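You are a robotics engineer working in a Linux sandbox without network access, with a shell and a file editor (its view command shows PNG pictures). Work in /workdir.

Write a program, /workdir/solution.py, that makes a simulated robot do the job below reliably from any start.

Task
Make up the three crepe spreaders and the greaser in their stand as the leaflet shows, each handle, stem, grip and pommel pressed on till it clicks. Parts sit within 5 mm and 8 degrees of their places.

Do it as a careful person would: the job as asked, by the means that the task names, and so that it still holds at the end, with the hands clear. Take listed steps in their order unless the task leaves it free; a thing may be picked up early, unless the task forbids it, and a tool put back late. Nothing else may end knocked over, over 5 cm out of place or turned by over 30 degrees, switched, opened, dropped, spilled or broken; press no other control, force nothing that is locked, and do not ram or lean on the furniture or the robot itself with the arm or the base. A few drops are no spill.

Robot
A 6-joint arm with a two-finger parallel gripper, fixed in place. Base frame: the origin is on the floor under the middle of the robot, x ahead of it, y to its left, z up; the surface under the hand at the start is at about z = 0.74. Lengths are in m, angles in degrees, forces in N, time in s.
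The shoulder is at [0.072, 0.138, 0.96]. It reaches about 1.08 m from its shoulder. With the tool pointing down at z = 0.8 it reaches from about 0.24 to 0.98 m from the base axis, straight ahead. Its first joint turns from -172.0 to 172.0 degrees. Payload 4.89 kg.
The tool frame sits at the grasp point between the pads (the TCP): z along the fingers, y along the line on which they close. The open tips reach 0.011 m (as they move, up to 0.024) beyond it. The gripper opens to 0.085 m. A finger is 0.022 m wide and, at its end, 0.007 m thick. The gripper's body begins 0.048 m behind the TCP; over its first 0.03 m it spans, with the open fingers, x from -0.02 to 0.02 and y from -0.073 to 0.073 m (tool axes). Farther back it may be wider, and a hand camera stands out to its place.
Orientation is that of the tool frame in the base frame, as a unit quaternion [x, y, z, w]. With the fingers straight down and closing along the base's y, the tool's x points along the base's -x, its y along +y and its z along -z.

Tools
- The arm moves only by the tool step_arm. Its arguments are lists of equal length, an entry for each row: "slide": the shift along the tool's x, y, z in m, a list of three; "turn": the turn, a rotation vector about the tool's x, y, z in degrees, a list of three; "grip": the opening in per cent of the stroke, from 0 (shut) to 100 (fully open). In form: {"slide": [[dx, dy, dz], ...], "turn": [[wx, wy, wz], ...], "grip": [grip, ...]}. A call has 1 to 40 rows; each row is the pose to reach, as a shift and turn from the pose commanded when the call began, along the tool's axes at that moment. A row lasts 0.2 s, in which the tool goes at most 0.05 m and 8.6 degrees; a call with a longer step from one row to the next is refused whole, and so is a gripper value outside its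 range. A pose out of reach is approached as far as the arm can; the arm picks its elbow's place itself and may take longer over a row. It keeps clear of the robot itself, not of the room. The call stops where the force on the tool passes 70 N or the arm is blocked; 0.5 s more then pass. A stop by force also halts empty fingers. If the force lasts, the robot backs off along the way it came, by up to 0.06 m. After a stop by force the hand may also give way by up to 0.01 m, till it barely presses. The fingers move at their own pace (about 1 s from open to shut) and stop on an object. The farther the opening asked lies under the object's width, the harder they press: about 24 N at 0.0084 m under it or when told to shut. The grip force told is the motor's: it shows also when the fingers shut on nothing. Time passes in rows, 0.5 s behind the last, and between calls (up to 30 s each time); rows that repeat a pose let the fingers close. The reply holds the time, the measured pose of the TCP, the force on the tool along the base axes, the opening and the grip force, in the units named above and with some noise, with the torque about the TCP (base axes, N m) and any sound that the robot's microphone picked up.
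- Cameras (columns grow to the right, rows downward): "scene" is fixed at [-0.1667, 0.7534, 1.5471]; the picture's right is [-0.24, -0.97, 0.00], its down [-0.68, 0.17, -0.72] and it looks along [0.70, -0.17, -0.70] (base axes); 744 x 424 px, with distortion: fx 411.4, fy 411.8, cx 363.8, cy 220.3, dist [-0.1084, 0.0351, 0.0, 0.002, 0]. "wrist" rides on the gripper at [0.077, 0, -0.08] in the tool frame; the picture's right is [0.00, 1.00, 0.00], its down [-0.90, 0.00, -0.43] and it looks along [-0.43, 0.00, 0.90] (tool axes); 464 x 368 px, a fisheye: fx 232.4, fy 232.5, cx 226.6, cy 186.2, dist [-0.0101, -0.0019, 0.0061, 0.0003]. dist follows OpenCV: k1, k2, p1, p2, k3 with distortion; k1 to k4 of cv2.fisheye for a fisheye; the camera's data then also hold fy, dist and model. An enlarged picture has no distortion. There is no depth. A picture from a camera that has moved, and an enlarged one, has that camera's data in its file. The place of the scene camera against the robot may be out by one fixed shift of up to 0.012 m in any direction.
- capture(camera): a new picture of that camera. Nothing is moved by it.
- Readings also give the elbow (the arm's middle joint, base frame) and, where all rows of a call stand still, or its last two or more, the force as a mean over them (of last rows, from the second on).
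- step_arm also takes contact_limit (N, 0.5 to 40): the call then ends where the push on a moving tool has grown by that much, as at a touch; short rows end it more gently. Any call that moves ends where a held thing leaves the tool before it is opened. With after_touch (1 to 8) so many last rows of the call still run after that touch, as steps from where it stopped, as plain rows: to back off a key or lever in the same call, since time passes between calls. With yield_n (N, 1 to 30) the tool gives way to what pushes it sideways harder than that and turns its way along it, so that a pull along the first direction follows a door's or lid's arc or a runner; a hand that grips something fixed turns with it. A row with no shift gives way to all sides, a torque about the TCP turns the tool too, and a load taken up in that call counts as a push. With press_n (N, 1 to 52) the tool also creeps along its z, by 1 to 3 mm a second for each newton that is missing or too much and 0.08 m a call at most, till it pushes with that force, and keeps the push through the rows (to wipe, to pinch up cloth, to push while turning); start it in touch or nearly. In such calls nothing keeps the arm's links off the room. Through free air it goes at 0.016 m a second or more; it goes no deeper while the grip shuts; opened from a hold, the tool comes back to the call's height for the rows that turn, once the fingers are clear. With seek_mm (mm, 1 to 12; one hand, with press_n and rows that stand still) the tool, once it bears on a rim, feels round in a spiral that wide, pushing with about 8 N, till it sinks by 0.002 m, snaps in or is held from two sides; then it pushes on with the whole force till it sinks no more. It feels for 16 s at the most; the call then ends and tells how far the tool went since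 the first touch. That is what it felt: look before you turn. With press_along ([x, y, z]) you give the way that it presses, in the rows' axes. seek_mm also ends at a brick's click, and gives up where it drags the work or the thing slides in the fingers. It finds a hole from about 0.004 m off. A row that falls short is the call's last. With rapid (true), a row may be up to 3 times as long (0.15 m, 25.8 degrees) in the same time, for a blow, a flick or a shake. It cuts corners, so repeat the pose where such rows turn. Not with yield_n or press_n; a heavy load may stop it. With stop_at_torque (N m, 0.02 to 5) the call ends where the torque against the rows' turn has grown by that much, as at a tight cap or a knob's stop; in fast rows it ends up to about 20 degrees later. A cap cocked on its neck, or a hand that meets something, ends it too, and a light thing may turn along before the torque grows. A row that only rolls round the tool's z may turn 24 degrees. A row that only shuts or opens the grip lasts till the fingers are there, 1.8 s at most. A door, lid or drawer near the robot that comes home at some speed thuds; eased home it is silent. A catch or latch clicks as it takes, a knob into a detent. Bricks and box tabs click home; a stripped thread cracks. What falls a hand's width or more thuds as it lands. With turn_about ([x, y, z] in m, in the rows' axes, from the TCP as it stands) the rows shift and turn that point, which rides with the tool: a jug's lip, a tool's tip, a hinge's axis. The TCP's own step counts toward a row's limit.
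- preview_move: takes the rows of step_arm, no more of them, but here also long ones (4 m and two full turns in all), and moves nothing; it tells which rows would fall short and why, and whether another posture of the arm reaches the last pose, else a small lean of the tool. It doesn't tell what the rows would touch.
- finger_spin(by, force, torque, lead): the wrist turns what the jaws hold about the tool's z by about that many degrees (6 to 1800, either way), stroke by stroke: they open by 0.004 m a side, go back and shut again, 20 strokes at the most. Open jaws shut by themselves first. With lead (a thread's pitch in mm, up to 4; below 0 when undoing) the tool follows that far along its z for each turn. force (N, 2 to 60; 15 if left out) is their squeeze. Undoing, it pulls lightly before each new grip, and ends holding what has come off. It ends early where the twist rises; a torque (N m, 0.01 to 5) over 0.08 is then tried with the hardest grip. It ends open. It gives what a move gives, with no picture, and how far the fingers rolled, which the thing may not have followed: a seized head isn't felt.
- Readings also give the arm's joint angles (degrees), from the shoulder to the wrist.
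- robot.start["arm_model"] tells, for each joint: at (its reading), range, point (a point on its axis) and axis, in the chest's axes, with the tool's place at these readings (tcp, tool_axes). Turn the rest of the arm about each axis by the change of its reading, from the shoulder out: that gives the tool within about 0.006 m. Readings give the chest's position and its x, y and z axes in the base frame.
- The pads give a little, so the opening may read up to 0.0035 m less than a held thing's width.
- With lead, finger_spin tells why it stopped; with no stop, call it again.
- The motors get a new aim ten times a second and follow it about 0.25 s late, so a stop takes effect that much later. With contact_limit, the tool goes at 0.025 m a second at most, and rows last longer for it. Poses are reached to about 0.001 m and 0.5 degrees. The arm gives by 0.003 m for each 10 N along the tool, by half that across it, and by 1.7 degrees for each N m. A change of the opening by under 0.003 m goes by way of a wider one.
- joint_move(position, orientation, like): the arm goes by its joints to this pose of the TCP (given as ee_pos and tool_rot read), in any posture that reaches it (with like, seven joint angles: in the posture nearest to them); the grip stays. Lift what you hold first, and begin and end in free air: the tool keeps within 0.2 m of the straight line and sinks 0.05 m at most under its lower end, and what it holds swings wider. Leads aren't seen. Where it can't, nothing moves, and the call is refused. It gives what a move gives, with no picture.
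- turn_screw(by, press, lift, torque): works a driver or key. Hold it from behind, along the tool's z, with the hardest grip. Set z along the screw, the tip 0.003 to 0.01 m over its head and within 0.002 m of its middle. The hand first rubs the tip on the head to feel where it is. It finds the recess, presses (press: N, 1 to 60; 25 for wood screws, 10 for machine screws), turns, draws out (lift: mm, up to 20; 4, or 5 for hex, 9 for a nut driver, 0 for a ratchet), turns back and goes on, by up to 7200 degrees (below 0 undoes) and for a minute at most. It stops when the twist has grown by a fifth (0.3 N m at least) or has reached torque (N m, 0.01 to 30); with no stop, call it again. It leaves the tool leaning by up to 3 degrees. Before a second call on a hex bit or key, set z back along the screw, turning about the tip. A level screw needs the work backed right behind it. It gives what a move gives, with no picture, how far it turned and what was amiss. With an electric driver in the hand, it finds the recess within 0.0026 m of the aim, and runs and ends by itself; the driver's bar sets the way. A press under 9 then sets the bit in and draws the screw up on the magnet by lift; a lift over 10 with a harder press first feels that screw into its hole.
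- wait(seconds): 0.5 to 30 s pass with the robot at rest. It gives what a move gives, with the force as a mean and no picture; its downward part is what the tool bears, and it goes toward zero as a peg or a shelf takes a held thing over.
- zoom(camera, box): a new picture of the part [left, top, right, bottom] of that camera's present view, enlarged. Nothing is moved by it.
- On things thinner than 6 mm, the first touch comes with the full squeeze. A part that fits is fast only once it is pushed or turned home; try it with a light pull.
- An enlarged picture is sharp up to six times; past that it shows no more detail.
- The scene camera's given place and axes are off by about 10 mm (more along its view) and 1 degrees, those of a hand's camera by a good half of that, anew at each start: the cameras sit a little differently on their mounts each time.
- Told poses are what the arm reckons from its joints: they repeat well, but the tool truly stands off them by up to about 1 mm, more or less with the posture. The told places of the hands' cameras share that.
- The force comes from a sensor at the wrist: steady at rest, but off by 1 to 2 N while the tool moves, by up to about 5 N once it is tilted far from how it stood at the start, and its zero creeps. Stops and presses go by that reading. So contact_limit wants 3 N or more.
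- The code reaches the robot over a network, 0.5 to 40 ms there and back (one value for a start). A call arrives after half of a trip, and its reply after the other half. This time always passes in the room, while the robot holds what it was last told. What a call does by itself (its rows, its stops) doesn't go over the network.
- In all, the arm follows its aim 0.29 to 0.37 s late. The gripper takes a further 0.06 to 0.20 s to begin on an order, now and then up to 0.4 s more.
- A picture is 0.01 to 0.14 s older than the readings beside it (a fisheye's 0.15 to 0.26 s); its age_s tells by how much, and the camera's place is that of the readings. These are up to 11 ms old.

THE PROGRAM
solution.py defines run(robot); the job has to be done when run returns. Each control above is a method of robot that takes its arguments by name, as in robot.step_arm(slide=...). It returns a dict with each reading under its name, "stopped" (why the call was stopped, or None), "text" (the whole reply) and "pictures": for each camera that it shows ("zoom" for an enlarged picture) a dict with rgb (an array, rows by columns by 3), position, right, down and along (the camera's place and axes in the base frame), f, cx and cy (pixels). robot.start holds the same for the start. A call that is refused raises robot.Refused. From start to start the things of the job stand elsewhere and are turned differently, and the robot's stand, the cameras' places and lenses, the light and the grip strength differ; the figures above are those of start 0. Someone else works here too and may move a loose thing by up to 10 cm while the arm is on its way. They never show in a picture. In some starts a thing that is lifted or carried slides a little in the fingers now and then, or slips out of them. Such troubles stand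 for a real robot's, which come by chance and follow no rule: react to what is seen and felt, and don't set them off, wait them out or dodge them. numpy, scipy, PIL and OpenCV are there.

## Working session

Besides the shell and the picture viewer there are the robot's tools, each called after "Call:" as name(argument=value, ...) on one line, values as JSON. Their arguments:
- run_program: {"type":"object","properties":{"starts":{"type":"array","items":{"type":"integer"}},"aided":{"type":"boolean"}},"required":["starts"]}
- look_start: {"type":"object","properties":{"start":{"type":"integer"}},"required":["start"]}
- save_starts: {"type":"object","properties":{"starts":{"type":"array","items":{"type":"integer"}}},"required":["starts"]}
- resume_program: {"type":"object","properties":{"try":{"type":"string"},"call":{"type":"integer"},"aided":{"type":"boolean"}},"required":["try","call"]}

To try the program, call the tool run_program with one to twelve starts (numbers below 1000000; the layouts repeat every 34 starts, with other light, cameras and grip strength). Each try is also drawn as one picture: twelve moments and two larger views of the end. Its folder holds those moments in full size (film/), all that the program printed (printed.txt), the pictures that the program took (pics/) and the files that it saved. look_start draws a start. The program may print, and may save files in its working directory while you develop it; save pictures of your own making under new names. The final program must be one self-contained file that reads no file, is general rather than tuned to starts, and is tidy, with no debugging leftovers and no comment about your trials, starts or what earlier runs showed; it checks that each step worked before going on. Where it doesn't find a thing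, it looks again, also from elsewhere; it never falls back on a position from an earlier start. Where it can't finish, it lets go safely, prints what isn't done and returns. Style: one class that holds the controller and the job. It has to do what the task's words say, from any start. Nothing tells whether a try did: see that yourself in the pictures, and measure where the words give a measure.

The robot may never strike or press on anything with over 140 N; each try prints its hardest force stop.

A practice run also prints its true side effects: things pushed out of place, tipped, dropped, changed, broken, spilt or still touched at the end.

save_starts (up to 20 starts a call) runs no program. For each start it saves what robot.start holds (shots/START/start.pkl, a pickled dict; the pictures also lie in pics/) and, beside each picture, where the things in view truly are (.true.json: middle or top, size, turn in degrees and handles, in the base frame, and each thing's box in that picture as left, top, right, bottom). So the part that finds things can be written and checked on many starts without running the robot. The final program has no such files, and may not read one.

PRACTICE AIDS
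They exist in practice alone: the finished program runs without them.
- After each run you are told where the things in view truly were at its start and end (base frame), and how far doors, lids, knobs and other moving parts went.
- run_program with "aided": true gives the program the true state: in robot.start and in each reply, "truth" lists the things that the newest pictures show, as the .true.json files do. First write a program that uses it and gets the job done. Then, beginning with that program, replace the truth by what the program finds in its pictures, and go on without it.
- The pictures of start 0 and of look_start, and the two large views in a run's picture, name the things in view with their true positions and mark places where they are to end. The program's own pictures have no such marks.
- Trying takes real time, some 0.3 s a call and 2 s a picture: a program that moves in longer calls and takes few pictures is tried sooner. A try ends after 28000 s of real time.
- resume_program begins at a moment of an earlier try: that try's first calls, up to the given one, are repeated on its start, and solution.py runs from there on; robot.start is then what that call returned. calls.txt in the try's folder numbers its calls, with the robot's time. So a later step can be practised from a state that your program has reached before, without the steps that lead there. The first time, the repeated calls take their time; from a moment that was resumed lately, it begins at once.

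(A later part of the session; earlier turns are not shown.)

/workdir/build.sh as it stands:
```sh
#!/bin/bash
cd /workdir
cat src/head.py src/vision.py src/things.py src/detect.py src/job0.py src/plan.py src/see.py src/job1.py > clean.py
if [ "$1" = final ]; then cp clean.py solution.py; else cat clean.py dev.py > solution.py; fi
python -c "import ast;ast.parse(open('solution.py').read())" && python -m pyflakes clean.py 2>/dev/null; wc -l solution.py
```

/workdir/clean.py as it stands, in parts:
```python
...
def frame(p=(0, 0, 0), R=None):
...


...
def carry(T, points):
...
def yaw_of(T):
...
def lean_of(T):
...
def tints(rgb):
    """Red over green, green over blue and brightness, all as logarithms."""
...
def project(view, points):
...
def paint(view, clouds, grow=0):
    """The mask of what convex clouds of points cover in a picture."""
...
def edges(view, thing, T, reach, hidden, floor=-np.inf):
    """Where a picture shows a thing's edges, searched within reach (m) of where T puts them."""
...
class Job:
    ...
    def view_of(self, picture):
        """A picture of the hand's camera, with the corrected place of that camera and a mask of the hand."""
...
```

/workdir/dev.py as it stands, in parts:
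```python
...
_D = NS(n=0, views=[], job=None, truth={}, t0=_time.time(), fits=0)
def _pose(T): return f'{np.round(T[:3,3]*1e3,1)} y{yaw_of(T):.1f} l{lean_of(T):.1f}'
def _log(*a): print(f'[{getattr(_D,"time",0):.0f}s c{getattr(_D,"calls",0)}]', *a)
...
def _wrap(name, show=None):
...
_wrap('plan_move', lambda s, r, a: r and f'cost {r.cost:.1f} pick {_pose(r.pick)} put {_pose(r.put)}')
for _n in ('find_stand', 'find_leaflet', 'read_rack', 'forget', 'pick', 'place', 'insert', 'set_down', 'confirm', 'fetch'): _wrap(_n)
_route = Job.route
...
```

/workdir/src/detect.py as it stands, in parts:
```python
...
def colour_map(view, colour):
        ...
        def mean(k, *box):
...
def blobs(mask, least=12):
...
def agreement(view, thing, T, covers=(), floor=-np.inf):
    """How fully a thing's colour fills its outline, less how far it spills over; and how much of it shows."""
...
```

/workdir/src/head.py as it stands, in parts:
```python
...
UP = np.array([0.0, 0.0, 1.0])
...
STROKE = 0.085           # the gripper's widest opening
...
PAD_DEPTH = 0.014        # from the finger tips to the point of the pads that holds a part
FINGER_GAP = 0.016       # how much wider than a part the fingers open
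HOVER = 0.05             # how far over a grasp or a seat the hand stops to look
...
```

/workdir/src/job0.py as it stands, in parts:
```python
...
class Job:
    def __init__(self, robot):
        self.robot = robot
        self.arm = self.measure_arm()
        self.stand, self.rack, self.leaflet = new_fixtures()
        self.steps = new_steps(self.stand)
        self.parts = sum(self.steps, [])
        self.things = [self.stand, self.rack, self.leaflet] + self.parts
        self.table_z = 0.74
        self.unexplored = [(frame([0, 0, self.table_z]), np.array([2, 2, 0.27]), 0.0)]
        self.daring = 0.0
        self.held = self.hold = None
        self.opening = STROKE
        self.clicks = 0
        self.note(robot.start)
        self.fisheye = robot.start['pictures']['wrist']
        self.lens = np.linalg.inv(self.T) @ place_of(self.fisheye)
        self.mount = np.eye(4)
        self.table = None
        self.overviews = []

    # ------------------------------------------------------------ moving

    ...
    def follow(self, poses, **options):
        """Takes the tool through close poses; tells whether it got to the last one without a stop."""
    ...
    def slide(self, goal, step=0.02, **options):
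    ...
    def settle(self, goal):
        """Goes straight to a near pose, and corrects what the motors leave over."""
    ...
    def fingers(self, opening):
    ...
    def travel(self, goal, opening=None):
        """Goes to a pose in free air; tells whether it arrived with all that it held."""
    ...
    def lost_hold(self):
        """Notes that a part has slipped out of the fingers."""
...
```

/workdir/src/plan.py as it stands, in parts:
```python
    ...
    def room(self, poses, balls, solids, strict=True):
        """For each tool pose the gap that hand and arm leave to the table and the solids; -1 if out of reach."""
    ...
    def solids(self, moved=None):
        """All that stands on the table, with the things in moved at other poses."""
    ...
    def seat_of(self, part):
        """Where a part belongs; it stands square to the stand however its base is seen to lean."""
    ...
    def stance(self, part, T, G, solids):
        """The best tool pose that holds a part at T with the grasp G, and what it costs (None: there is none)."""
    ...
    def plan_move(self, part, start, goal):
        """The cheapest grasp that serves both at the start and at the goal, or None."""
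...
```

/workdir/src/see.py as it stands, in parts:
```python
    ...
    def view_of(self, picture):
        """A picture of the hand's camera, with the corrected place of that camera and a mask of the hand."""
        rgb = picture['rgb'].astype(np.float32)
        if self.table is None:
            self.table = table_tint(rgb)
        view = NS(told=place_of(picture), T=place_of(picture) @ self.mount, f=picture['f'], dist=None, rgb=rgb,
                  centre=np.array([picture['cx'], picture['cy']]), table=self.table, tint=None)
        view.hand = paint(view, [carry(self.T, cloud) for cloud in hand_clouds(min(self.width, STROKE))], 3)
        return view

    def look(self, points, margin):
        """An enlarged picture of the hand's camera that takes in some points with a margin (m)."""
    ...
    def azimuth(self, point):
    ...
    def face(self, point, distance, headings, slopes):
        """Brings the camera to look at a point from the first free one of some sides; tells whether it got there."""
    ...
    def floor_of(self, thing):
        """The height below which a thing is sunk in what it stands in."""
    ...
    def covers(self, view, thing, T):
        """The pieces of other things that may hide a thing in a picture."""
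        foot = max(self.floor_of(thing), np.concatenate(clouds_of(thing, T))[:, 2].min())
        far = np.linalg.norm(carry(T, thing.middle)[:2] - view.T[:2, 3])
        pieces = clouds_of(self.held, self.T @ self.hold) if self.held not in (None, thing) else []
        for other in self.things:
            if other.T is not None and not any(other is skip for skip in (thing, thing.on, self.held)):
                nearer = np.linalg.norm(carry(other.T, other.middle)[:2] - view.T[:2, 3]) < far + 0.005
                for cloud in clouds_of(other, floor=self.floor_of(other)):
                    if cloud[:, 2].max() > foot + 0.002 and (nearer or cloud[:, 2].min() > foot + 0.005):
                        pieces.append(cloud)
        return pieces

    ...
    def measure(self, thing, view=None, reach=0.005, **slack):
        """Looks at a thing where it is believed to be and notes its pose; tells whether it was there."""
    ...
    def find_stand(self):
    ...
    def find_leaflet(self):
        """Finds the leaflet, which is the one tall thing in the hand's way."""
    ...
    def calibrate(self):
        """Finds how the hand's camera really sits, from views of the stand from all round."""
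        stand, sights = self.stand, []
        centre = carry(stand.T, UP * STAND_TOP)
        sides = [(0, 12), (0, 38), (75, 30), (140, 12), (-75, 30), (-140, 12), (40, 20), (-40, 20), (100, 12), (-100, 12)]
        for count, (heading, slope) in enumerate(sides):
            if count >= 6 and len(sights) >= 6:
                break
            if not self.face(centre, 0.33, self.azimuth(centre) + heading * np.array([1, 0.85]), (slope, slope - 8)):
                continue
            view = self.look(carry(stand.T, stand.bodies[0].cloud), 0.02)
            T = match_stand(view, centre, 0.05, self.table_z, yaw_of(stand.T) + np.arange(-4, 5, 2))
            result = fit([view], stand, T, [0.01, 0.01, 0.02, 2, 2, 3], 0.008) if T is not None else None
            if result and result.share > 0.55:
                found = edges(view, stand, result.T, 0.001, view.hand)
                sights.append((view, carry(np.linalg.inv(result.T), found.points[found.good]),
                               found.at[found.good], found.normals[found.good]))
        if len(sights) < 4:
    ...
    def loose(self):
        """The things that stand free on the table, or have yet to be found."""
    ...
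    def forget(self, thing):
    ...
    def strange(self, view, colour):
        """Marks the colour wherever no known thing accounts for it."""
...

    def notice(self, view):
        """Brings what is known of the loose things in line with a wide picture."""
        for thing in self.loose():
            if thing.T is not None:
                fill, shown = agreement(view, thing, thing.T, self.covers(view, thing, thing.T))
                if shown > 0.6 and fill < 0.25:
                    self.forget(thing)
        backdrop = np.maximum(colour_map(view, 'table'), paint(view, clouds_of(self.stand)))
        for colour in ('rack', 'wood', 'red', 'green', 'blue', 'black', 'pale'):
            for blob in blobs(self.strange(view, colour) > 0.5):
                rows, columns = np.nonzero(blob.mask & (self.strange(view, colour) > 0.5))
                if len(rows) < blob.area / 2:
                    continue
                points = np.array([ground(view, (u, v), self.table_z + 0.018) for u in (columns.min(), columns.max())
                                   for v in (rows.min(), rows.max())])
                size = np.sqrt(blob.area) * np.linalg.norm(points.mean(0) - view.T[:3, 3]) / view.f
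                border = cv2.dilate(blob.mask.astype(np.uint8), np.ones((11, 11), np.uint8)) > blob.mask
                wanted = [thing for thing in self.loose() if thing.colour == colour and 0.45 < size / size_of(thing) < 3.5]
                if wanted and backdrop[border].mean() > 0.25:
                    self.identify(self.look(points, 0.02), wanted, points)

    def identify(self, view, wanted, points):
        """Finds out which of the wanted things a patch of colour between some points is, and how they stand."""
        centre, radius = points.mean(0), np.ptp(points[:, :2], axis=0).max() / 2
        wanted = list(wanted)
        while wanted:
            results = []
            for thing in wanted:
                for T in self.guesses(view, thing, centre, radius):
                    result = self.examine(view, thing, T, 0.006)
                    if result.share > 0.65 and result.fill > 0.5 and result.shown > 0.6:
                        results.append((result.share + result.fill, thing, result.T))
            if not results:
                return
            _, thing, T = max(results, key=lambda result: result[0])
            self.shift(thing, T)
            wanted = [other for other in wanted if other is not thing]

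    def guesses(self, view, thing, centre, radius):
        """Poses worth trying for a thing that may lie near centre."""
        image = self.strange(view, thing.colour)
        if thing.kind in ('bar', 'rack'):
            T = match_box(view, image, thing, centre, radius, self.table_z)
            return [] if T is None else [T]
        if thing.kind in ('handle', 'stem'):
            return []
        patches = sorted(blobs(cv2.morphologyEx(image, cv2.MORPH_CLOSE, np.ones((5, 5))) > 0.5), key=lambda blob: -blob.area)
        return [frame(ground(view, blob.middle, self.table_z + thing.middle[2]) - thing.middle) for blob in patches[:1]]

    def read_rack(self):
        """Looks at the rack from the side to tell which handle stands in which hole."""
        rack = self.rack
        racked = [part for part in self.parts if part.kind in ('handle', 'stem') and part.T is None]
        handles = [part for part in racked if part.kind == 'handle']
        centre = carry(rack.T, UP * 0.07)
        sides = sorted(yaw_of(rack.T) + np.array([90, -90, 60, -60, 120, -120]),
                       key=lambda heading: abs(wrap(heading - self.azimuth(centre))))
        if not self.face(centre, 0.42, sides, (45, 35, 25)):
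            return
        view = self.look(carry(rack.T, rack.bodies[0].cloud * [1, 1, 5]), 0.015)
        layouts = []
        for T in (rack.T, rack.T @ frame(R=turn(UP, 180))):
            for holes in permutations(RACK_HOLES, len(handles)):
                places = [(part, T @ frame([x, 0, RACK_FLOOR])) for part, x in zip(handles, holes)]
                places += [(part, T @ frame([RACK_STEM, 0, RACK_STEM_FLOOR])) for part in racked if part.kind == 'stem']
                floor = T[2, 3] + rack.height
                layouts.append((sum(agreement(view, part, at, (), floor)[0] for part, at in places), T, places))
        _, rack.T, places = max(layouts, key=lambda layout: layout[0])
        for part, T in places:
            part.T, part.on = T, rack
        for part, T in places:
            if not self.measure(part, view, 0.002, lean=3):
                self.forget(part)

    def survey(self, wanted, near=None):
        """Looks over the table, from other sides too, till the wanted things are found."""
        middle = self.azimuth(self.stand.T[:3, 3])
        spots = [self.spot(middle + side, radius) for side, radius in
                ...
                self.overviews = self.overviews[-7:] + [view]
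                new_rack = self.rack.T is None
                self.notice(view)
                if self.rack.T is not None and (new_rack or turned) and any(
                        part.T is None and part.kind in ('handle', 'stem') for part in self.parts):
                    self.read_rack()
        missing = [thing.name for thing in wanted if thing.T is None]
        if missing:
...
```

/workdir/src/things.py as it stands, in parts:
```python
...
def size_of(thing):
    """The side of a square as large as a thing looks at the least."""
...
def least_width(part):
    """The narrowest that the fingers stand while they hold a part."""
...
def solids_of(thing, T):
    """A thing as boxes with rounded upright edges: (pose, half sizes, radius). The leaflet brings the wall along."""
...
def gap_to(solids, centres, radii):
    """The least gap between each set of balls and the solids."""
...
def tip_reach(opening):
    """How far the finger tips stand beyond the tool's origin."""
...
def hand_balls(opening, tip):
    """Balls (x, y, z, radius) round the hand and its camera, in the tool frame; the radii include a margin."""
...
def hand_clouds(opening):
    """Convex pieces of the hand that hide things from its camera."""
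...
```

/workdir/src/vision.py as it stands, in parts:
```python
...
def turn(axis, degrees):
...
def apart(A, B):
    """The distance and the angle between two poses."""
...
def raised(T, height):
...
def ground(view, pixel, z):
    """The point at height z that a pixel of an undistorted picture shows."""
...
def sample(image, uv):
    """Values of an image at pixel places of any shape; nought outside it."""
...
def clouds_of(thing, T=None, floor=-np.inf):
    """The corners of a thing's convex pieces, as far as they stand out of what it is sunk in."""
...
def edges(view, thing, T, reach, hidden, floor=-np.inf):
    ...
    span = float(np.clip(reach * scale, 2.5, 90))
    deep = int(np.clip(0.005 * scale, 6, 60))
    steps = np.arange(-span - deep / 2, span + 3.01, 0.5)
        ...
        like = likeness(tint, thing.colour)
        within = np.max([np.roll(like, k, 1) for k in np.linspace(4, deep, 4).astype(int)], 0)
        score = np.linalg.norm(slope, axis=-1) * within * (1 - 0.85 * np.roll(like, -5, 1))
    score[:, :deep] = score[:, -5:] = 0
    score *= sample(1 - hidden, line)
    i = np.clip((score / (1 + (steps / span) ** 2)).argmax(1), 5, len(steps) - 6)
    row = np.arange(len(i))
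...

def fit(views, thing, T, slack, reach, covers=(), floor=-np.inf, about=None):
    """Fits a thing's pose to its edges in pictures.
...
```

View /workdir/tmp/a.png

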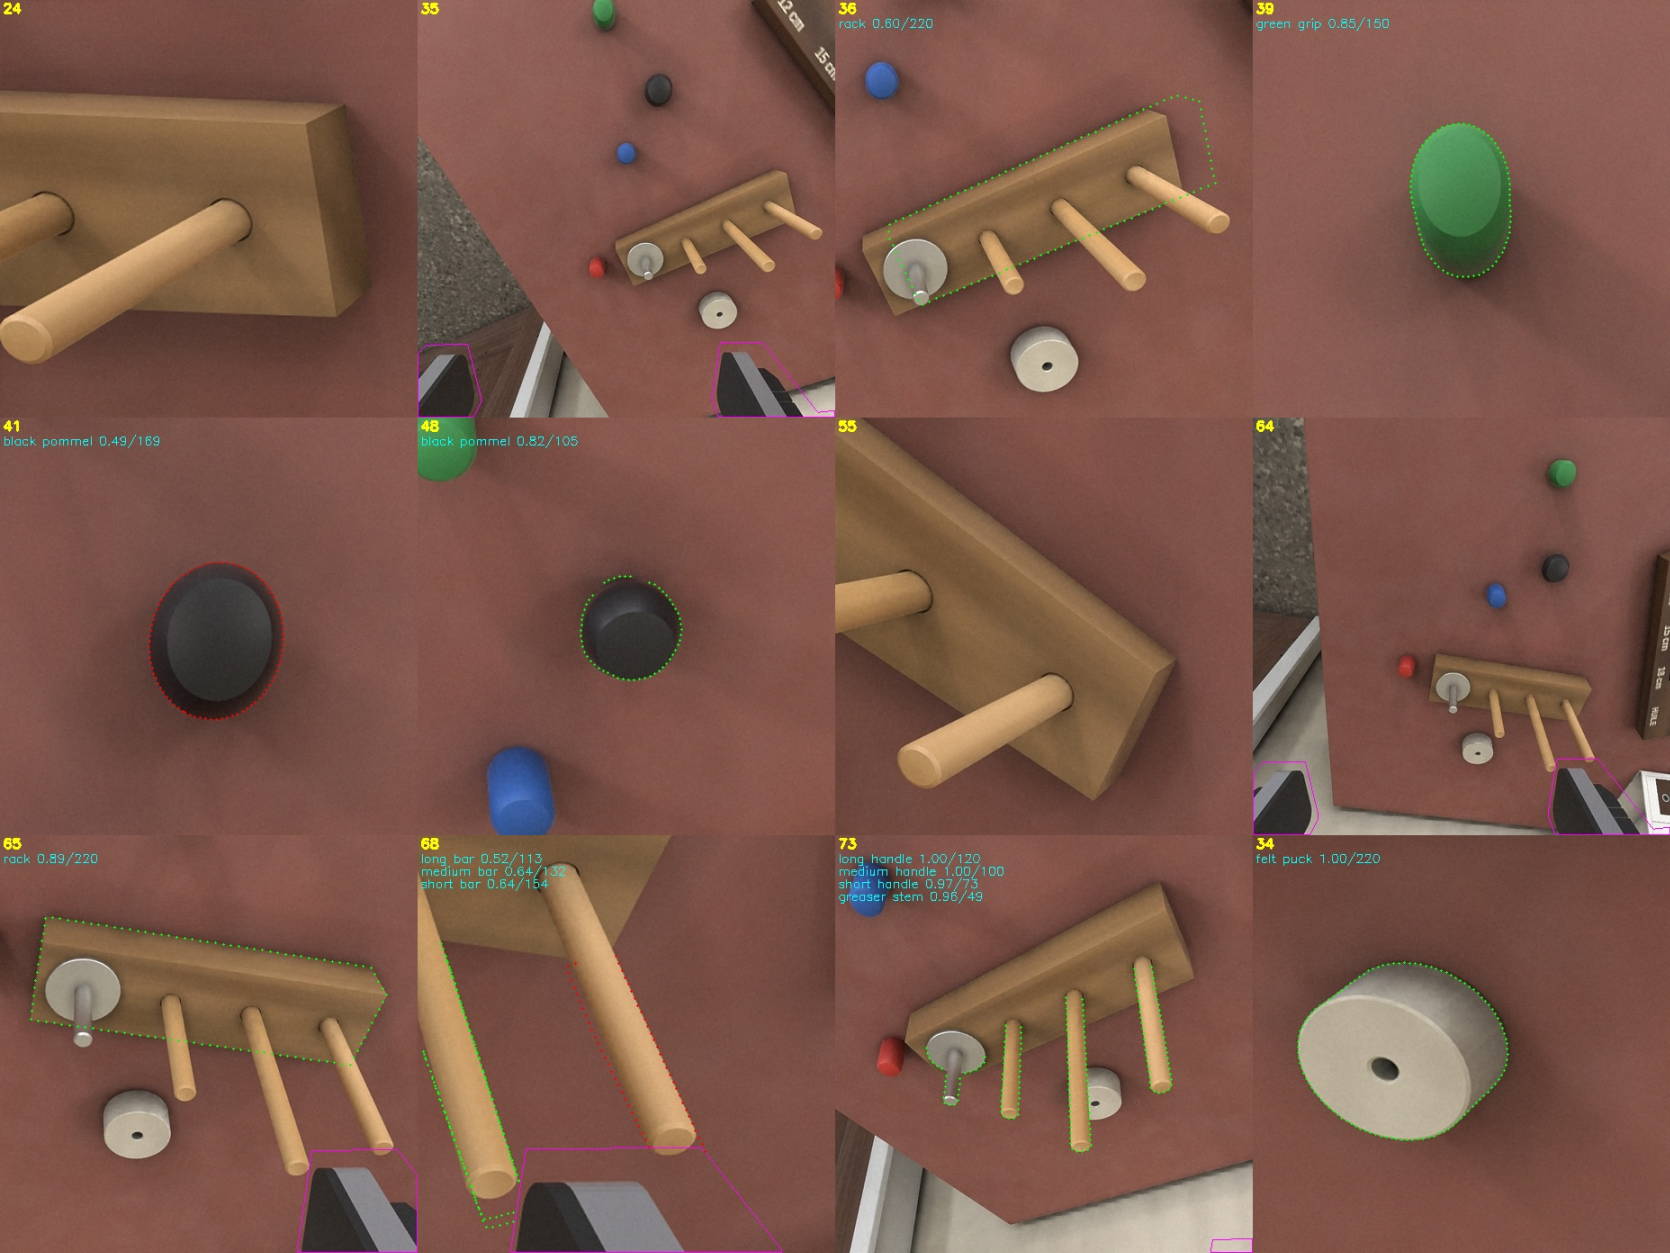

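```bash
cd /workdir; cat > tmp/off.py <<'EOF'
import pickle,json,time,sys,glob
exec(open('/workdir/clean.py').read())
np.set_printoptions(precision=2,suppress=True,linewidth=200)
def P(T): return f'{np.round(T[:3,3]*1e3,1)} y{yaw_of(T):.1f} l{lean_of(T):.1f}'
def load(run,n):
    d=pickle.load(open(glob.glob(f'/workdir/runs/{run:03d}_*/v/{n:03d}.pkl')[0],'rb'))
    j=Job(NS(start=pickle.load(open('/workdir/shots/0/start.pkl','rb'))))
    j.T,j.width,j.mount,j.table,j.table_z,j.hold=d['T'],d['width'],d['mount'],d['table'],d['table_z'],d['hold']
    j.by={t.name:t for t in j.things}; j.held=j.by.get(d['held']); j.unexplored=[]; j.opening=j.width
    for k,(T,on,home) in d['things'].items(): t=j.by[k]; t.T,t.on,t.home=T,j.by.get(on),home
    return j,j.view_of(d['picture'])
def draw(v,thing,T,covers=(),floor=-np.inf,reach=0.002,scale=2):
    im=cv2.resize(v.rgb.astype(np.uint8)[...,::-1],None,fx=scale,fy=scale,interpolation=cv2.INTER_CUBIC)
    e=edges(v,thing,T,reach,v.hand|paint(v,covers,3),floor)
    for u in project(v,e.points): cv2.circle(im,tuple(int(x) for x in (u+0.5)*scale),1,(0,255,0),-1)
    for u in e.at[e.good]: cv2.circle(im,tuple(int(x) for x in (u+0.5)*scale),1,(0,0,255),-1)
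    return im
EOF
cat > tmp/t1.py <<'EOF'
exec(open('/workdir/tmp/off.py').read())
j,v=load(8,41); p=j.by['black pommel']; T=frame([0.706,0.2995,0.7401])
c=project(v,carry(T,p.middle)).astype(int); t=tints(cv2.GaussianBlur(v.rgb,(0,0),1))-v.table
for k in range(50,96,3): print(k,t[c[1],c[0]+k],t[c[1]+k+10,c[0]],t[c[1]-k-10,c[0]])
cv2.imwrite('tmp/a.png',draw(v,p,T))
EOF
python tmp/t1.py
```

```text
50 [-0.36 -0.08 -0.49] [-0.34 -0.06 -0.76] [-0.36 -0.12 -0.44]
53 [-0.36 -0.08 -0.49] [-0.27 -0.05 -0.91] [-0.39 -0.12 -0.4 ]
56 [-0.37 -0.06 -0.5 ] [-0.06 -0.02 -1.24] [-0.39 -0.12 -0.4 ]
59 [-0.35 -0.08 -0.5 ] [-0.05 -0.02 -1.21] [-0.41 -0.12 -0.39]
62 [-0.36 -0.08 -0.51] [-0.05  0.01 -1.19] [-0.36 -0.13 -0.44]
65 [-0.25 -0.08 -0.67] [ 0.01  0.   -1.15] [-0.3  -0.13 -0.51]
68 [-0.13  0.01 -0.84] [ 0.01  0.02 -1.06] [-0.28 -0.13 -0.48]
71 [-0.1  -0.04 -0.71] [ 0.01  0.03 -0.96] [-0.23 -0.15 -0.47]
74 [-0.08 -0.02 -0.59] [ 0.01 -0.   -0.62] [-0.21 -0.11 -0.43]
77 [-0.06 -0.01 -0.4 ] [-0.02 -0.01 -0.34] [-0.18 -0.09 -0.41]
80 [-0.03 -0.   -0.22] [-0.    0.01 -0.33] [-0.08 -0.06 -0.26]
83 [-0.01  0.02 -0.22] [-0.02  0.   -0.3 ] [-0.04 -0.01 -0.11]
86 [-0.01 -0.01 -0.2 ] [-0.03 -0.   -0.28] [-0.03 -0.   -0.12]
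89 [-0.01 -0.   -0.18] [-0.01 -0.01 -0.28] [-0.03 -0.01 -0.12]
92 [-0.01 -0.   -0.18] [-0.   -0.   -0.25] [-0.04 -0.01 -0.08]
95 [-0.01  0.01 -0.19] [ 0.   -0.02 -0.23] [-0.03 -0.01 -0.11]
```

View /workdir/tmp/a.png

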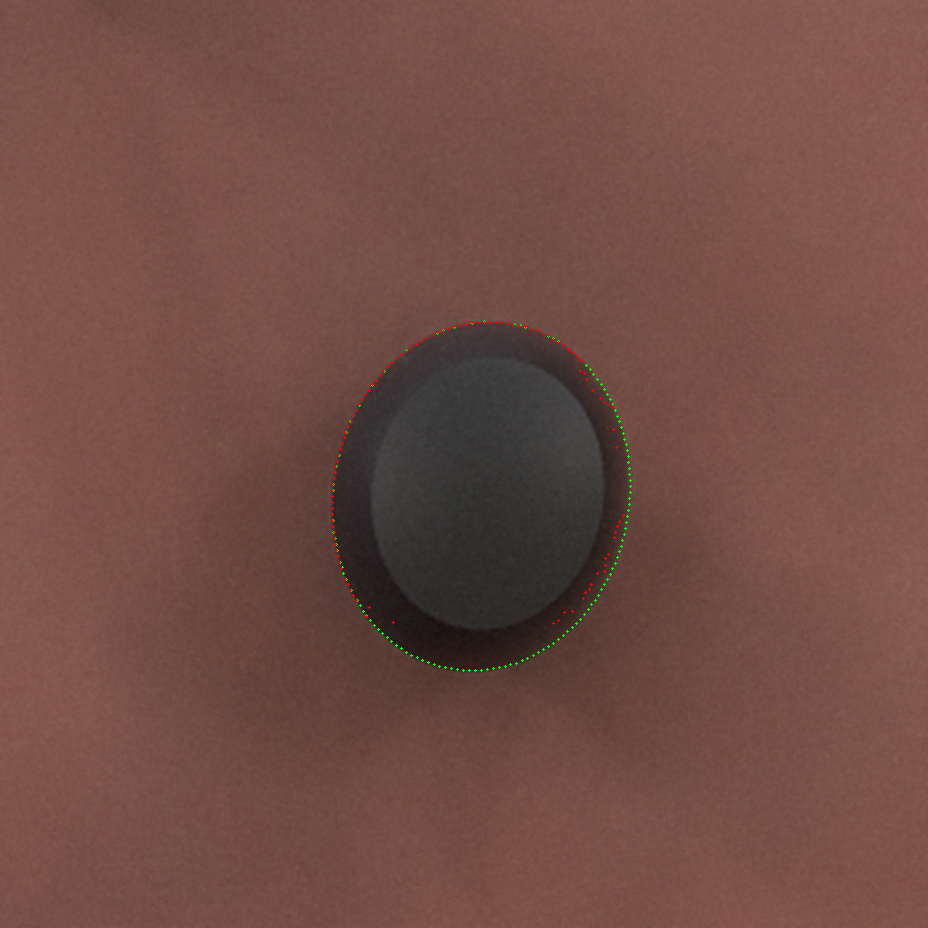

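```bash
cd /workdir; python - <<'EOF'
s=open('src/vision.py').read()
s=s.replace("deep = int(np.clip(0.005 * scale, 6, 60))","deep = int(np.clip((0.009 if thing.colour == 'black' else 0.005) * scale, 6, 90))")
s=s.replace('''(1 - 0.85 * np.roll(like, -5, 1))
''','''(1 - 0.85 * np.roll(like, -5, 1))
        if thing.colour == 'black':
            score *= np.where(slope.sum(-1) > 0, 1, 0.3)
''')
s=s.replace("np.linspace(4, deep, 4)","np.linspace(4, deep, 5)")
open('src/vision.py','w').write(s)

s=open('src/see.py').read()
s=s.replace("view.hand = paint(view, [carry(self.T, cloud) for cloud in hand_clouds(min(self.width, STROKE))], 3)",
"view.hand = paint(view, [carry(self.T, cloud) for cloud in hand_clouds(min(self.width, STROKE))], 2 + int(view.f / 250))")
s=s.replace('''        sides = [(0, 12), (0, 38), (75, 30), (140, 12), (-75, 30), (-140, 12), (40, 20), (-40, 20), (100, 12), (-100, 12)]
        for count, (heading, slope) in enumerate(sides):
            if count >= 6 and len(sights) >= 6:
                break
            if not self.face(centre, 0.33, self.azimuth(centre) + heading * np.array([1, 0.85]), (slope, slope - 8)):
''','''        sides = [(0, 38, 0.36), (75, 30, 0.34), (140, 12, 0.3), (0, 12, 0.46), (-140, 12, 0.3), (-75, 30, 0.34),
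                 (0, 12, 0.31), (40, 20, 0.4), (-40, 20, 0.4), (100, 12, 0.33), (-100, 12, 0.33)]
        for heading, slope, far in sides:
            if len(sights) == 7:
                break
            if not self.face(centre, far, self.azimuth(centre) + heading * np.array([1, 0.85]), (slope, slope - 8)):
''')
a=s.index('    def notice(self, view):'); b=s.index('    def identify(')
s=s[:a]+'''    def notice(self, view):
        """Brings what is known of the loose things in line with a wide picture."""
        for thing in self.loose():
            if thing.T is not None:
                fill, shown = agreement(view, thing, thing.T, self.covers(view, thing, thing.T))
                if shown > 0.6 and fill < 0.25:
                    self.forget(thing)
        known = paint(view, [cloud for thing in self.things if thing.T is not None and thing is not self.leaflet
                             for cloud in clouds_of(thing)], 2)
        backdrop = np.maximum(colour_map(view, 'table'), known)
        for colour in ('rack', 'wood', 'red', 'green', 'blue', 'black', 'pale'):
            if colour == 'wood' and self.rack.T is not None and self.unread:
                continue
            for blob in blobs(self.strange(view, colour) > 0.5):
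                rows, columns = np.nonzero(blob.mask)
                points = np.array([ground(view, (u, v), self.table_z + 0.018) for u in (columns.min(), columns.max())
                                   for v in (rows.min(), rows.max())])
                size = np.sqrt(blob.area) * np.linalg.norm(points.mean(0) - view.T[:3, 3]) / view.f
                wanted = [thing for thing in self.loose() if thing.colour == colour and 0.6 < size / size_of(thing) < 3.5]
                border = (cv2.dilate(blob.mask.astype(np.uint8), np.ones((13, 13))) > blob.mask) & (view.hand == 0)
                if not wanted or backdrop[border].mean() < 0.5 or self.strange(view, colour)[blob.mask].mean() < 0.4:
                    continue
                if wanted[0].bodies[0].round and colour != 'wood':
                    T = frame(ground(view, blob.middle, self.table_z + wanted[0].middle[2]) - wanted[0].middle)
                    if agreement(view, wanted[0], T)[0] < (0.25 if wanted[0].T is None else 0.5):
                        continue
                cut = blob.mask[[0, -1]].any() or blob.mask[:, [0, -1]].any()
                self.identify(self.look(points, 0.1 if cut else 0.025), wanted, points)

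'''+s[b:]
s=s.replace("if result.share > 0.65 and result.fill > 0.5 and result.shown > 0.6:","if result.share > 0.72 and result.fill > 0.5 and result.shown > 0.7:")
s=s.replace('''        if thing.kind in ('bar', 'rack'):
            T =''','''        if thing.kind == 'rack':
            image = np.maximum(image, self.strange(view, 'steel'))
        if thing.kind in ('bar', 'rack'):
            T =''')
s=s.replace('''        racked = [part for part in self.parts if part.kind in ('handle', 'stem') and part.T is None]
        handles =''','''        racked = self.unread
        handles =''')
s=s.replace('''        for part, T in places:
            if not self.measure(part, view, 0.002, lean=3):
                self.forget(part)
''','''        self.unread = [part for part, _ in places if not self.measure(part, view, 0.002, lean=3)]
        for part in self.unread:
            self.forget(part)
''')
s=s.replace('''                new_rack = self.rack.T is None
                self.notice(view)
                if self.rack.T is not None and (new_rack or turned) and any(
                        part.T is None and part.kind in ('handle', 'stem') for part in self.parts):
                    self.read_rack()
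''','''                self.notice(view)
                if self.rack.T is not None and self.unread:
                    self.read_rack()
''')
s=s.replace('''        view = self.look(carry(rack.T, rack.bodies[0].cloud * [1, 1, 5]), 0.015)
''','''        view = self.look(carry(rack.T, np.r_[rack.bodies[0].cloud, [UP * 0.2]]), 0.02)
        self.measure(rack, view, 0.003)
''')
s=s.replace('''        for other in self.things:
            if other.on is thing:
                self.forget(other)
''','''        for other in self.things:
            if other.on is thing:
                self.forget(other)
                if thing is self.rack:
                    self.unread.append(other)
''')
s=s.replace('''        for part in self.unread:
            self.forget(part)
''','''        for part in self.unread:
            part.T = part.on = None
''')
open('src/see.py','w').write(s)
s=open('src/job0.py').read()
s=s.replace("        self.overviews = []\n","        self.overviews = []\n        self.unread = [part for part in self.parts if part.kind in ('handle', 'stem')]\n")
open('src/job0.py','w').write(s)
EOF
cat > src/job1.py <<'EOF'
    # ------------------------------------------------------------ picking and placing

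    def free_spots(self, part):
        """Places on the table, nearest to a part first, where there is room to set it down."""
        middle = self.azimuth(self.stand.T[:3, 3])
        spots = np.array([self.spot(middle + side, radius) for side in range(-45, 46, 5)
                          for radius in np.arange(0.45, 0.86, 0.05)])
        span = np.linalg.norm(part.bodies[0].cloud[:, :2], axis=1).max() + 0.035
        around = spots[:, None] + turn(UP, np.arange(0, 360, 30))[:, :, 0] * span
        seen = np.max([sample(colour_map(view, 'table'), project(view, around)) for view in self.overviews], 0)
        others = [solid for thing in self.things if thing.T is not None and thing is not part
                  for solid in solids_of(thing, thing.T)]
        spots = spots[(seen.min(1) > 0.5) & (gap_to(others, spots[:, None], span) > 0.01)]
        return spots[np.argsort(np.linalg.norm(spots - part.T[:3, 3], axis=1))]

    def choose_move(self, part):
        """How to take a part to its seat; or, where no one grasp serves, to a spot from which one does."""
        seat = self.seat_of(part)
        for self.daring in (0.0, 0.002):
            plan = self.plan_move(part, part.T, seat)
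            if plan:
                return plan, None
            for spot in self.free_spots(part)[:40:4]:
                goal = frame(spot, turn(UP, self.azimuth(spot)))
                plan = self.plan_move(part, goal, seat) and self.plan_move(part, part.T, goal)
                if plan:
                    return plan, goal
        raise RuntimeError(f'no grasp reaches the {part.name}')

    def pick(self, part, pose):
        """Grips a part from the tool pose given and lifts it; tells whether it is held."""
        opening = part.width + FINGER_GAP
        if not self.travel(raised(pose, HOVER), opening):
            return False
        self.follow([self.T])
        believed = part.T
        self.notice(self.look(carry(part.T, part.middle), 0.13))
        if part.T is None:
            return False
        if not (self.measure(part, reach=0.002, lean=5) if part.on else self.measure(part)):
            self.forget(part.on if part.on is self.rack else part)
            return False
        moved = part.T @ np.linalg.inv(believed) @ pose
        balls = hand_balls(opening, tip_reach(part.width))
        way = np.stack([raised(moved, HOVER * share) for share in np.linspace(0, 1, 5)])
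        if apart(pose, moved)[0] > 0.015 or self.room(way, balls, self.solids(), False).min() < -self.daring - 0.002:
            return False
        self.settle(raised(moved, HOVER))
        self.slide(raised(moved, 0.003), 0.005, contact_limit=5)
        if apart(self.T, moved)[0] < 0.006:
            self.settle(moved)
            self.fingers(0.046 if part.kind == 'puck' else 0.0)
            if least_width(part) < self.width < part.width + 0.003:
                self.held, self.hold, part.on = part, np.linalg.inv(self.T) @ part.T, None
                self.slide(raised(self.T, HOVER), 0.01)
                return not self.lost_hold()
            self.fingers(opening)
        self.slide(raised(moved, HOVER), 0.01)
        return False

    def gauge_hold(self, view=None):
        """Sees how the part sits in the fingers now; tells whether that could be seen."""
        part, T = self.held, self.T @ self.hold
        view = view or self.look(np.concatenate(clouds_of(part, T)), 0.012)
        pads = self.T @ frame([0, 0, tip_reach(part.width) - PAD_DEPTH])
        floor = self.floor_of(part)
        for reach, swing in ((0.002, 2), (0.006, 6), (0.015, 15)):
            result = fit([view], part, T, [reach, 0.0005, reach, 0.5, swing, 0.5], reach, (), floor, pads)
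            if result.share > 0.7 and result.count > 30:
                self.hold = np.linalg.inv(self.T) @ result.T
                part.T = result.T
                return True
        return False

    def put_pose(self, goal):
        """The tool pose that brings the held part to a goal, or None."""
        part = self.held
        return self.stance(part, goal, np.linalg.inv(self.hold), self.solids() + solids_of(part, goal))[0]

    def aim(self, near, goal):
        """The tool pose close to near that brings the held part exactly to the goal."""
        spin = yaw_of(np.linalg.inv(goal) @ near @ self.hold)
        spin = 180 * round(spin / 180) if self.held.kind == 'bar' else spin
        return goal @ frame(R=turn(UP, spin)) @ np.linalg.inv(self.hold)

    def viewpoint(self, put):
        """A pose over the seat from which the held part does not hide its base."""
        part = self.held
        over = raised(put, part.depth + 0.02)
        mouth = carry(self.seat_of(part), turn(UP, np.arange(0, 360, 45))[:, :, 0] * 0.008 + UP * part.depth)
        pieces = hand_clouds(part.width) + clouds_of(part, self.hold)
        ahead = np.cross(put[:3, 1], UP)
        for shift in (0, 0.02, -0.02, 0.035, -0.035, 0.05, -0.05) if part.kind in ('grip', 'pommel', 'stem') else ():
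            pose = frame(ahead * shift) @ over
            view = NS(T=self.lens @ self.mount, f=200, centre=np.array([200, 200]), dist=None, rgb=np.zeros((400, 400)))
            clear = sample(1 - paint(view, pieces, 1), project(view, carry(np.linalg.inv(pose), mouth))).all()
            if clear and self.room(pose[None], self.balls(), self.solids())[0] > 0.002:
                return pose
        return over

    def release(self):
        part = self.held
        part.T = self.T @ self.hold
        self.fingers(part.width + FINGER_GAP)
        self.held = None
        self.slide(raised(self.T, HOVER), 0.01)

    def insert(self, part):
        """Takes the held part to its seat and presses it home; tells whether it got there."""
        for attempt in range(5):
            put = self.put_pose(self.seat_of(part))
            if put is None or not self.travel(self.viewpoint(put)):
                return False
            self.follow([self.T])
            self.gauge_hold()
            if not self.measure_base(part):
                continue
            goal = self.aim(put, self.seat_of(part))
            if apart(put, goal)[0] > 0.012:
                continue
            self.settle(raised(goal, part.depth + 0.012))
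            self.settle(raised(goal, part.depth + 0.003))
            if self.press(part, goal):
                return True
            if self.lost_hold():
                return False
            self.slide(raised(goal, part.depth + 0.02), 0.005)
        return False

    def measure_base(self, part):
        base = part.base
        if base is self.stand:
            view = self.look(carry(self.seat_of(part), UP * part.depth), 0.12 if part.kind == 'bar' else 0.07)
            return self.measure(base, view, 0.003)
        if base.kind == 'handle':
            view = self.look(carry(base.T, UP * [[base.height], [base.height - 0.05]]), 0.02)
            return self.measure(base, view, 0.001, lean=2)
        return self.measure(base, reach=0.002, lean=0.5)

    def press(self, part, goal):
        """Lowers the part into its seat, and pushes ever harder till it clicks; tells whether it is home."""
        clicks = self.clicks
        for force in (4, 10, 20, 28) if part.clicks else (4, 4):
            self.slide(raised(goal, -0.002 - force / 1500), 0.0015, contact_limit=force)
            short = self.T[2, 3] - goal[2, 3]
            if self.width < least_width(part) or (force >= 10 and short > part.depth - 0.004):
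                return False
            if self.clicks > clicks if part.clicks else short < 0.002:
                break
        if part.clicks:
            return self.clicks > clicks and short < 0.004
        return short < 0.003

    def confirm(self, part):
        """Checks by eye that a part has stayed in its seat."""
        seat = self.seat_of(part)
        part.T, part.on = seat, part.base
        self.follow([self.T])
        if part.clicks:
            seen = self.measure(part, reach=0.001 if part.kind == 'handle' else 0.002, lean=2)
        else:
            seen = self.measure(part, reach=0.002, rise=0.003, lean=3)
        part.home = seen and apart(seat, part.T)[0] < 0.004 and lean_of(part.T) < 4
        if not seen:
            self.forget(part)
        return part.home

    def set_down(self, goal):
        """Stands the held part on the table."""
        put = self.put_pose(goal)
        if put is None or not self.travel(raised(put, HOVER)):
            return False
        self.gauge_hold()
        put = self.aim(put, goal)
        self.settle(raised(put, 0.01))
        self.slide(raised(put, -0.004), 0.0015, contact_limit=4)
        if self.lost_hold():
            return False
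        part = self.held
        self.release()
        part.T = goal
        return True

    def put_aside(self):
        """Frees the hand of a part that it cannot seat as it holds it."""
        for spot in self.free_spots(self.held)[:40:4]:
            if self.held is None or self.set_down(frame(spot, turn(UP, self.azimuth(spot)))):
                return
        raise RuntimeError('there is no place to set a part down')

    def install(self, part):
        for _ in range(10):
            self.survey([part], part.last_seen)
            plan, spot = self.choose_move(part)
            if not self.pick(part, plan.pick):
                continue
            self.gauge_hold()
            if spot is not None:
                self.set_down(spot)
            elif self.insert(part):
                self.release()
                if self.confirm(part):
                    return
            if self.held is not None:
                self.put_aside()
        raise RuntimeError(f'the {part.name} would not go into its place')

    # ------------------------------------------------------------ the job

    def explore(self):
        self.find_stand()
        self.find_leaflet()
        self.unexplored[0][1][2] = 0.2
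        self.calibrate()
        self.survey(self.things)
        self.unexplored = []

    def withdraw(self):
        """Takes the hand well away from the work."""
        point = self.spot(self.azimuth(self.T[:3, 3]), 0.55)
        self.face(point, 0.55, [self.azimuth(point)], (15, 25))

    def run(self):
        try:
            self.explore()
            for part in self.parts:
                self.install(part)
        except (RuntimeError, self.robot.Refused) as trouble:
            print(f'Stopped: {trouble}.')
        self.withdraw()
        undone = [part.name for part in self.parts if not part.home]
        print('Not in place: ' + ', '.join(undone) + '.' if undone else 'The spreaders and the greaser are made up.')


def run(robot):
    Job(robot).run()
EOF
python - <<'EOF'
s=open('/workdir/dev.py').read()
s=s.replace("for _n in ('find_stand',","_wrap('press', lambda s, r, a: f'{r} off {(s.T[:3,3]-a[1][:3,3])*1e3}')\n_wrap('gauge_hold', lambda s, r, a: f'{r} hold {s.hold[:3,3]*1e3} axis {s.hold[:3,2]*57.3}')\nfor _n in ('measure_base', 'put_aside', 'install', 'find_stand',")
open('/workdir/dev.py','w').write(s)
EOF
./build.sh
```

```text
1431 solution.py
```

Call:
run_program(starts=[0], aided=true)

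```text
start 0: the program ran to its end; ended at 556 s after 561 calls; force stops 0; side effects: none; picture: runs/009_start0/film.png
truly, at the start (base frame, m): spreader stand middle [0.544, 0.544, 0.756], turned 69.0 degrees; short spreader bar middle [0.303, 0.715, 0.76], turned -71.0 degrees; medium spreader bar middle [0.392, 0.707, 0.76], turned 131.0 degrees; long spreader bar middle [0.305, 0.879, 0.76], turned -137.0 degrees; felt puck middle [0.953, 0.511, 0.754], turned 173.0 degrees; short spreader handle middle [0.86, 0.406, 0.81], turned -45.0 degrees; red grip middle [0.947, 0.303, 0.757], turned 115.0 degrees; medium spreader handle middle [0.778, 0.488, 0.822], turned -45.0 degrees; green grip middle [0.659, 0.216, 0.757], turned -118.0 degrees; long spreader handle middle [0.819, 0.447, 0.835], turned -45.0 degrees; blue grip middle [0.783, 0.288, 0.757], turned 156.0 degrees; greaser stem middle [0.904, 0.362, 0.797], turned -45.0 degrees; black pommel middle [0.705, 0.3, 0.756], turned 51.0 degrees
truly, at the end (base frame, m): spreader stand middle [0.544, 0.544, 0.756], turned 69.0 degrees; short spreader bar middle [0.477, 0.275, 0.76], turned -57.0 degrees; medium spreader bar middle [0.522, 0.504, 0.774], turned 69.0 degrees; long spreader bar middle [0.546, 0.566, 0.774], turned 69.0 degrees; felt puck middle [0.953, 0.511, 0.754], turned 173.0 degrees; short spreader handle middle [0.86, 0.406, 0.81], turned -45.0 degrees; red grip middle [0.947, 0.303, 0.757], turned 115.0 degrees; medium spreader handle middle [0.778, 0.488, 0.822], turned -45.0 degrees; green grip middle [0.659, 0.216, 0.757], turned -118.0 degrees; long spreader handle middle [0.819, 0.447, 0.835], turned -45.0 degrees; blue grip middle [0.783, 0.288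, 0.757], turned 156.0 degrees; greaser stem middle [0.904, 0.362, 0.797], turned -45.0 degrees; black pommel middle [0.705, 0.3, 0.756], turned 51.0 degrees
 0.90 shown 0.28 good False
[532s c538] measure_base short bar False cpu0.1
[534s c541]   v168 fit short bar 1.00/121 [498.4 440.7 792.6] y-21.3 l0.4 d[-0.03 -0.04  0.05] a0.2 err[ 0.47 -1.47  1.56]
[534s c541] gauge_hold True hold [ 0.35 -0.7  44.94] axis [ -0.57   0.49 -57.3 ] cpu0.0
[534s c542]   v169 fit stand 1.00/26 [544.3 543.  740.3] y68.9 l0.1 d[ 0.06 -0.02 -0.01] a0.1 err[ 0.32 -1.01  0.31]
          fill 0.92 shown 0.29 good False
[534s c542]   v169 fit stand 1.00/26 [544.3 543.  740.3] y68.9 l0.1 d[ 0.06 -0.02 -0.01] a0.1 err[ 0.32 -1.01  0.31]
          fill 0.92 shown 0.29 good False
[534s c542] measure_base short bar False cpu0.1
[536s c545]   v170 fit short bar 1.00/121 [498.6 440.4 791.6] y-20.9 l0.2 d[ 0.11  0.1  -0.8 ] a0.2 err[ 0.58 -1.55  0.56]
[536s c545] gauge_hold True hold [ 0.28 -0.53 45.74] axis [ -0.53   0.37 -57.3 ] cpu0.0
[536s c546]   v171 fit stand 1.00/25 [544.4 543.2 740.3] y68.9 l0.1 d[ 0.09  0.19 -0.01] a0.1 err[ 0.35 -0.8   0.31]
          fill 0.92 shown 0.28 good False
[536s c546]   v171 fit stand 1.00/25 [544.4 543.2 740.3] y68.9 l0.1 d[ 0.09  0.2  -0.01] a0.1 err[ 0.35 -0.79  0.31]
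          fill 0.92 shown 0.28 good False
[536s c546] measure_base short bar False cpu0.1
[538s c549]   v172 fit short bar 1.00/122 [498.6 441.2 793.1] y-20.9 l0.2 d[-0.2  -0.03  0.51] a0.1 err[ 0.58 -1.68  1.08]
[538s c549] gauge_hold True hold [ 0.43 -0.64 45.22] axis [ -0.49   0.4  -57.3 ] cpu0.0
[538s c550]   v173 fit stand 1.00/24 [544.1 542.9 740.3] y68.9 l0.1 d[-0.12 -0.06  0.  ] a0.1 err[ 0.14 -1.05  0.32]
          fill 0.86 shown 0.28 good False
[538s c550]   v173 fit stand 1.00/24 [544.2 542.9 740.3] y68.9 l0.1 d[-0.12 -0.06  0.  ] a0.1 err[ 0.14 -1.05  0.32]
          fill 0.86 shown 0.28 good False
[538s c550] measure_base short bar False cpu0.1
[538s c550] insert short bar False cpu0.5
[542s c552]   v174 fit short bar 0.99/121 [477.6 273.5 789.5] y33.3 l0.2 d[-0.04 -0.06  0.1 ] a0.1 err[ 0.62 -0.5   1.47]
[542s c552] gauge_hold True hold [ 0.53 -0.69 45.12] axis [ -0.56   0.46 -57.3 ] cpu0.0
[548s c557]     [478.1 275.  786.2] y-146.8 l179.5 F [0.7, 0.3, 1.2] w 0.018 stopped in row 9: the force on the tool changed by as much as was aske 
[551s c559] set_down True cpu0.1
[551s c559] put_aside  cpu0.1
Stopped: the short bar would not go into its place.
Not in place: short bar, long handle, medium handle, short handle, blue grip, green grip, red grip, felt puck, greaser stem, black pommel.
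[556s c561] real 781 cpu 14 views 174
```

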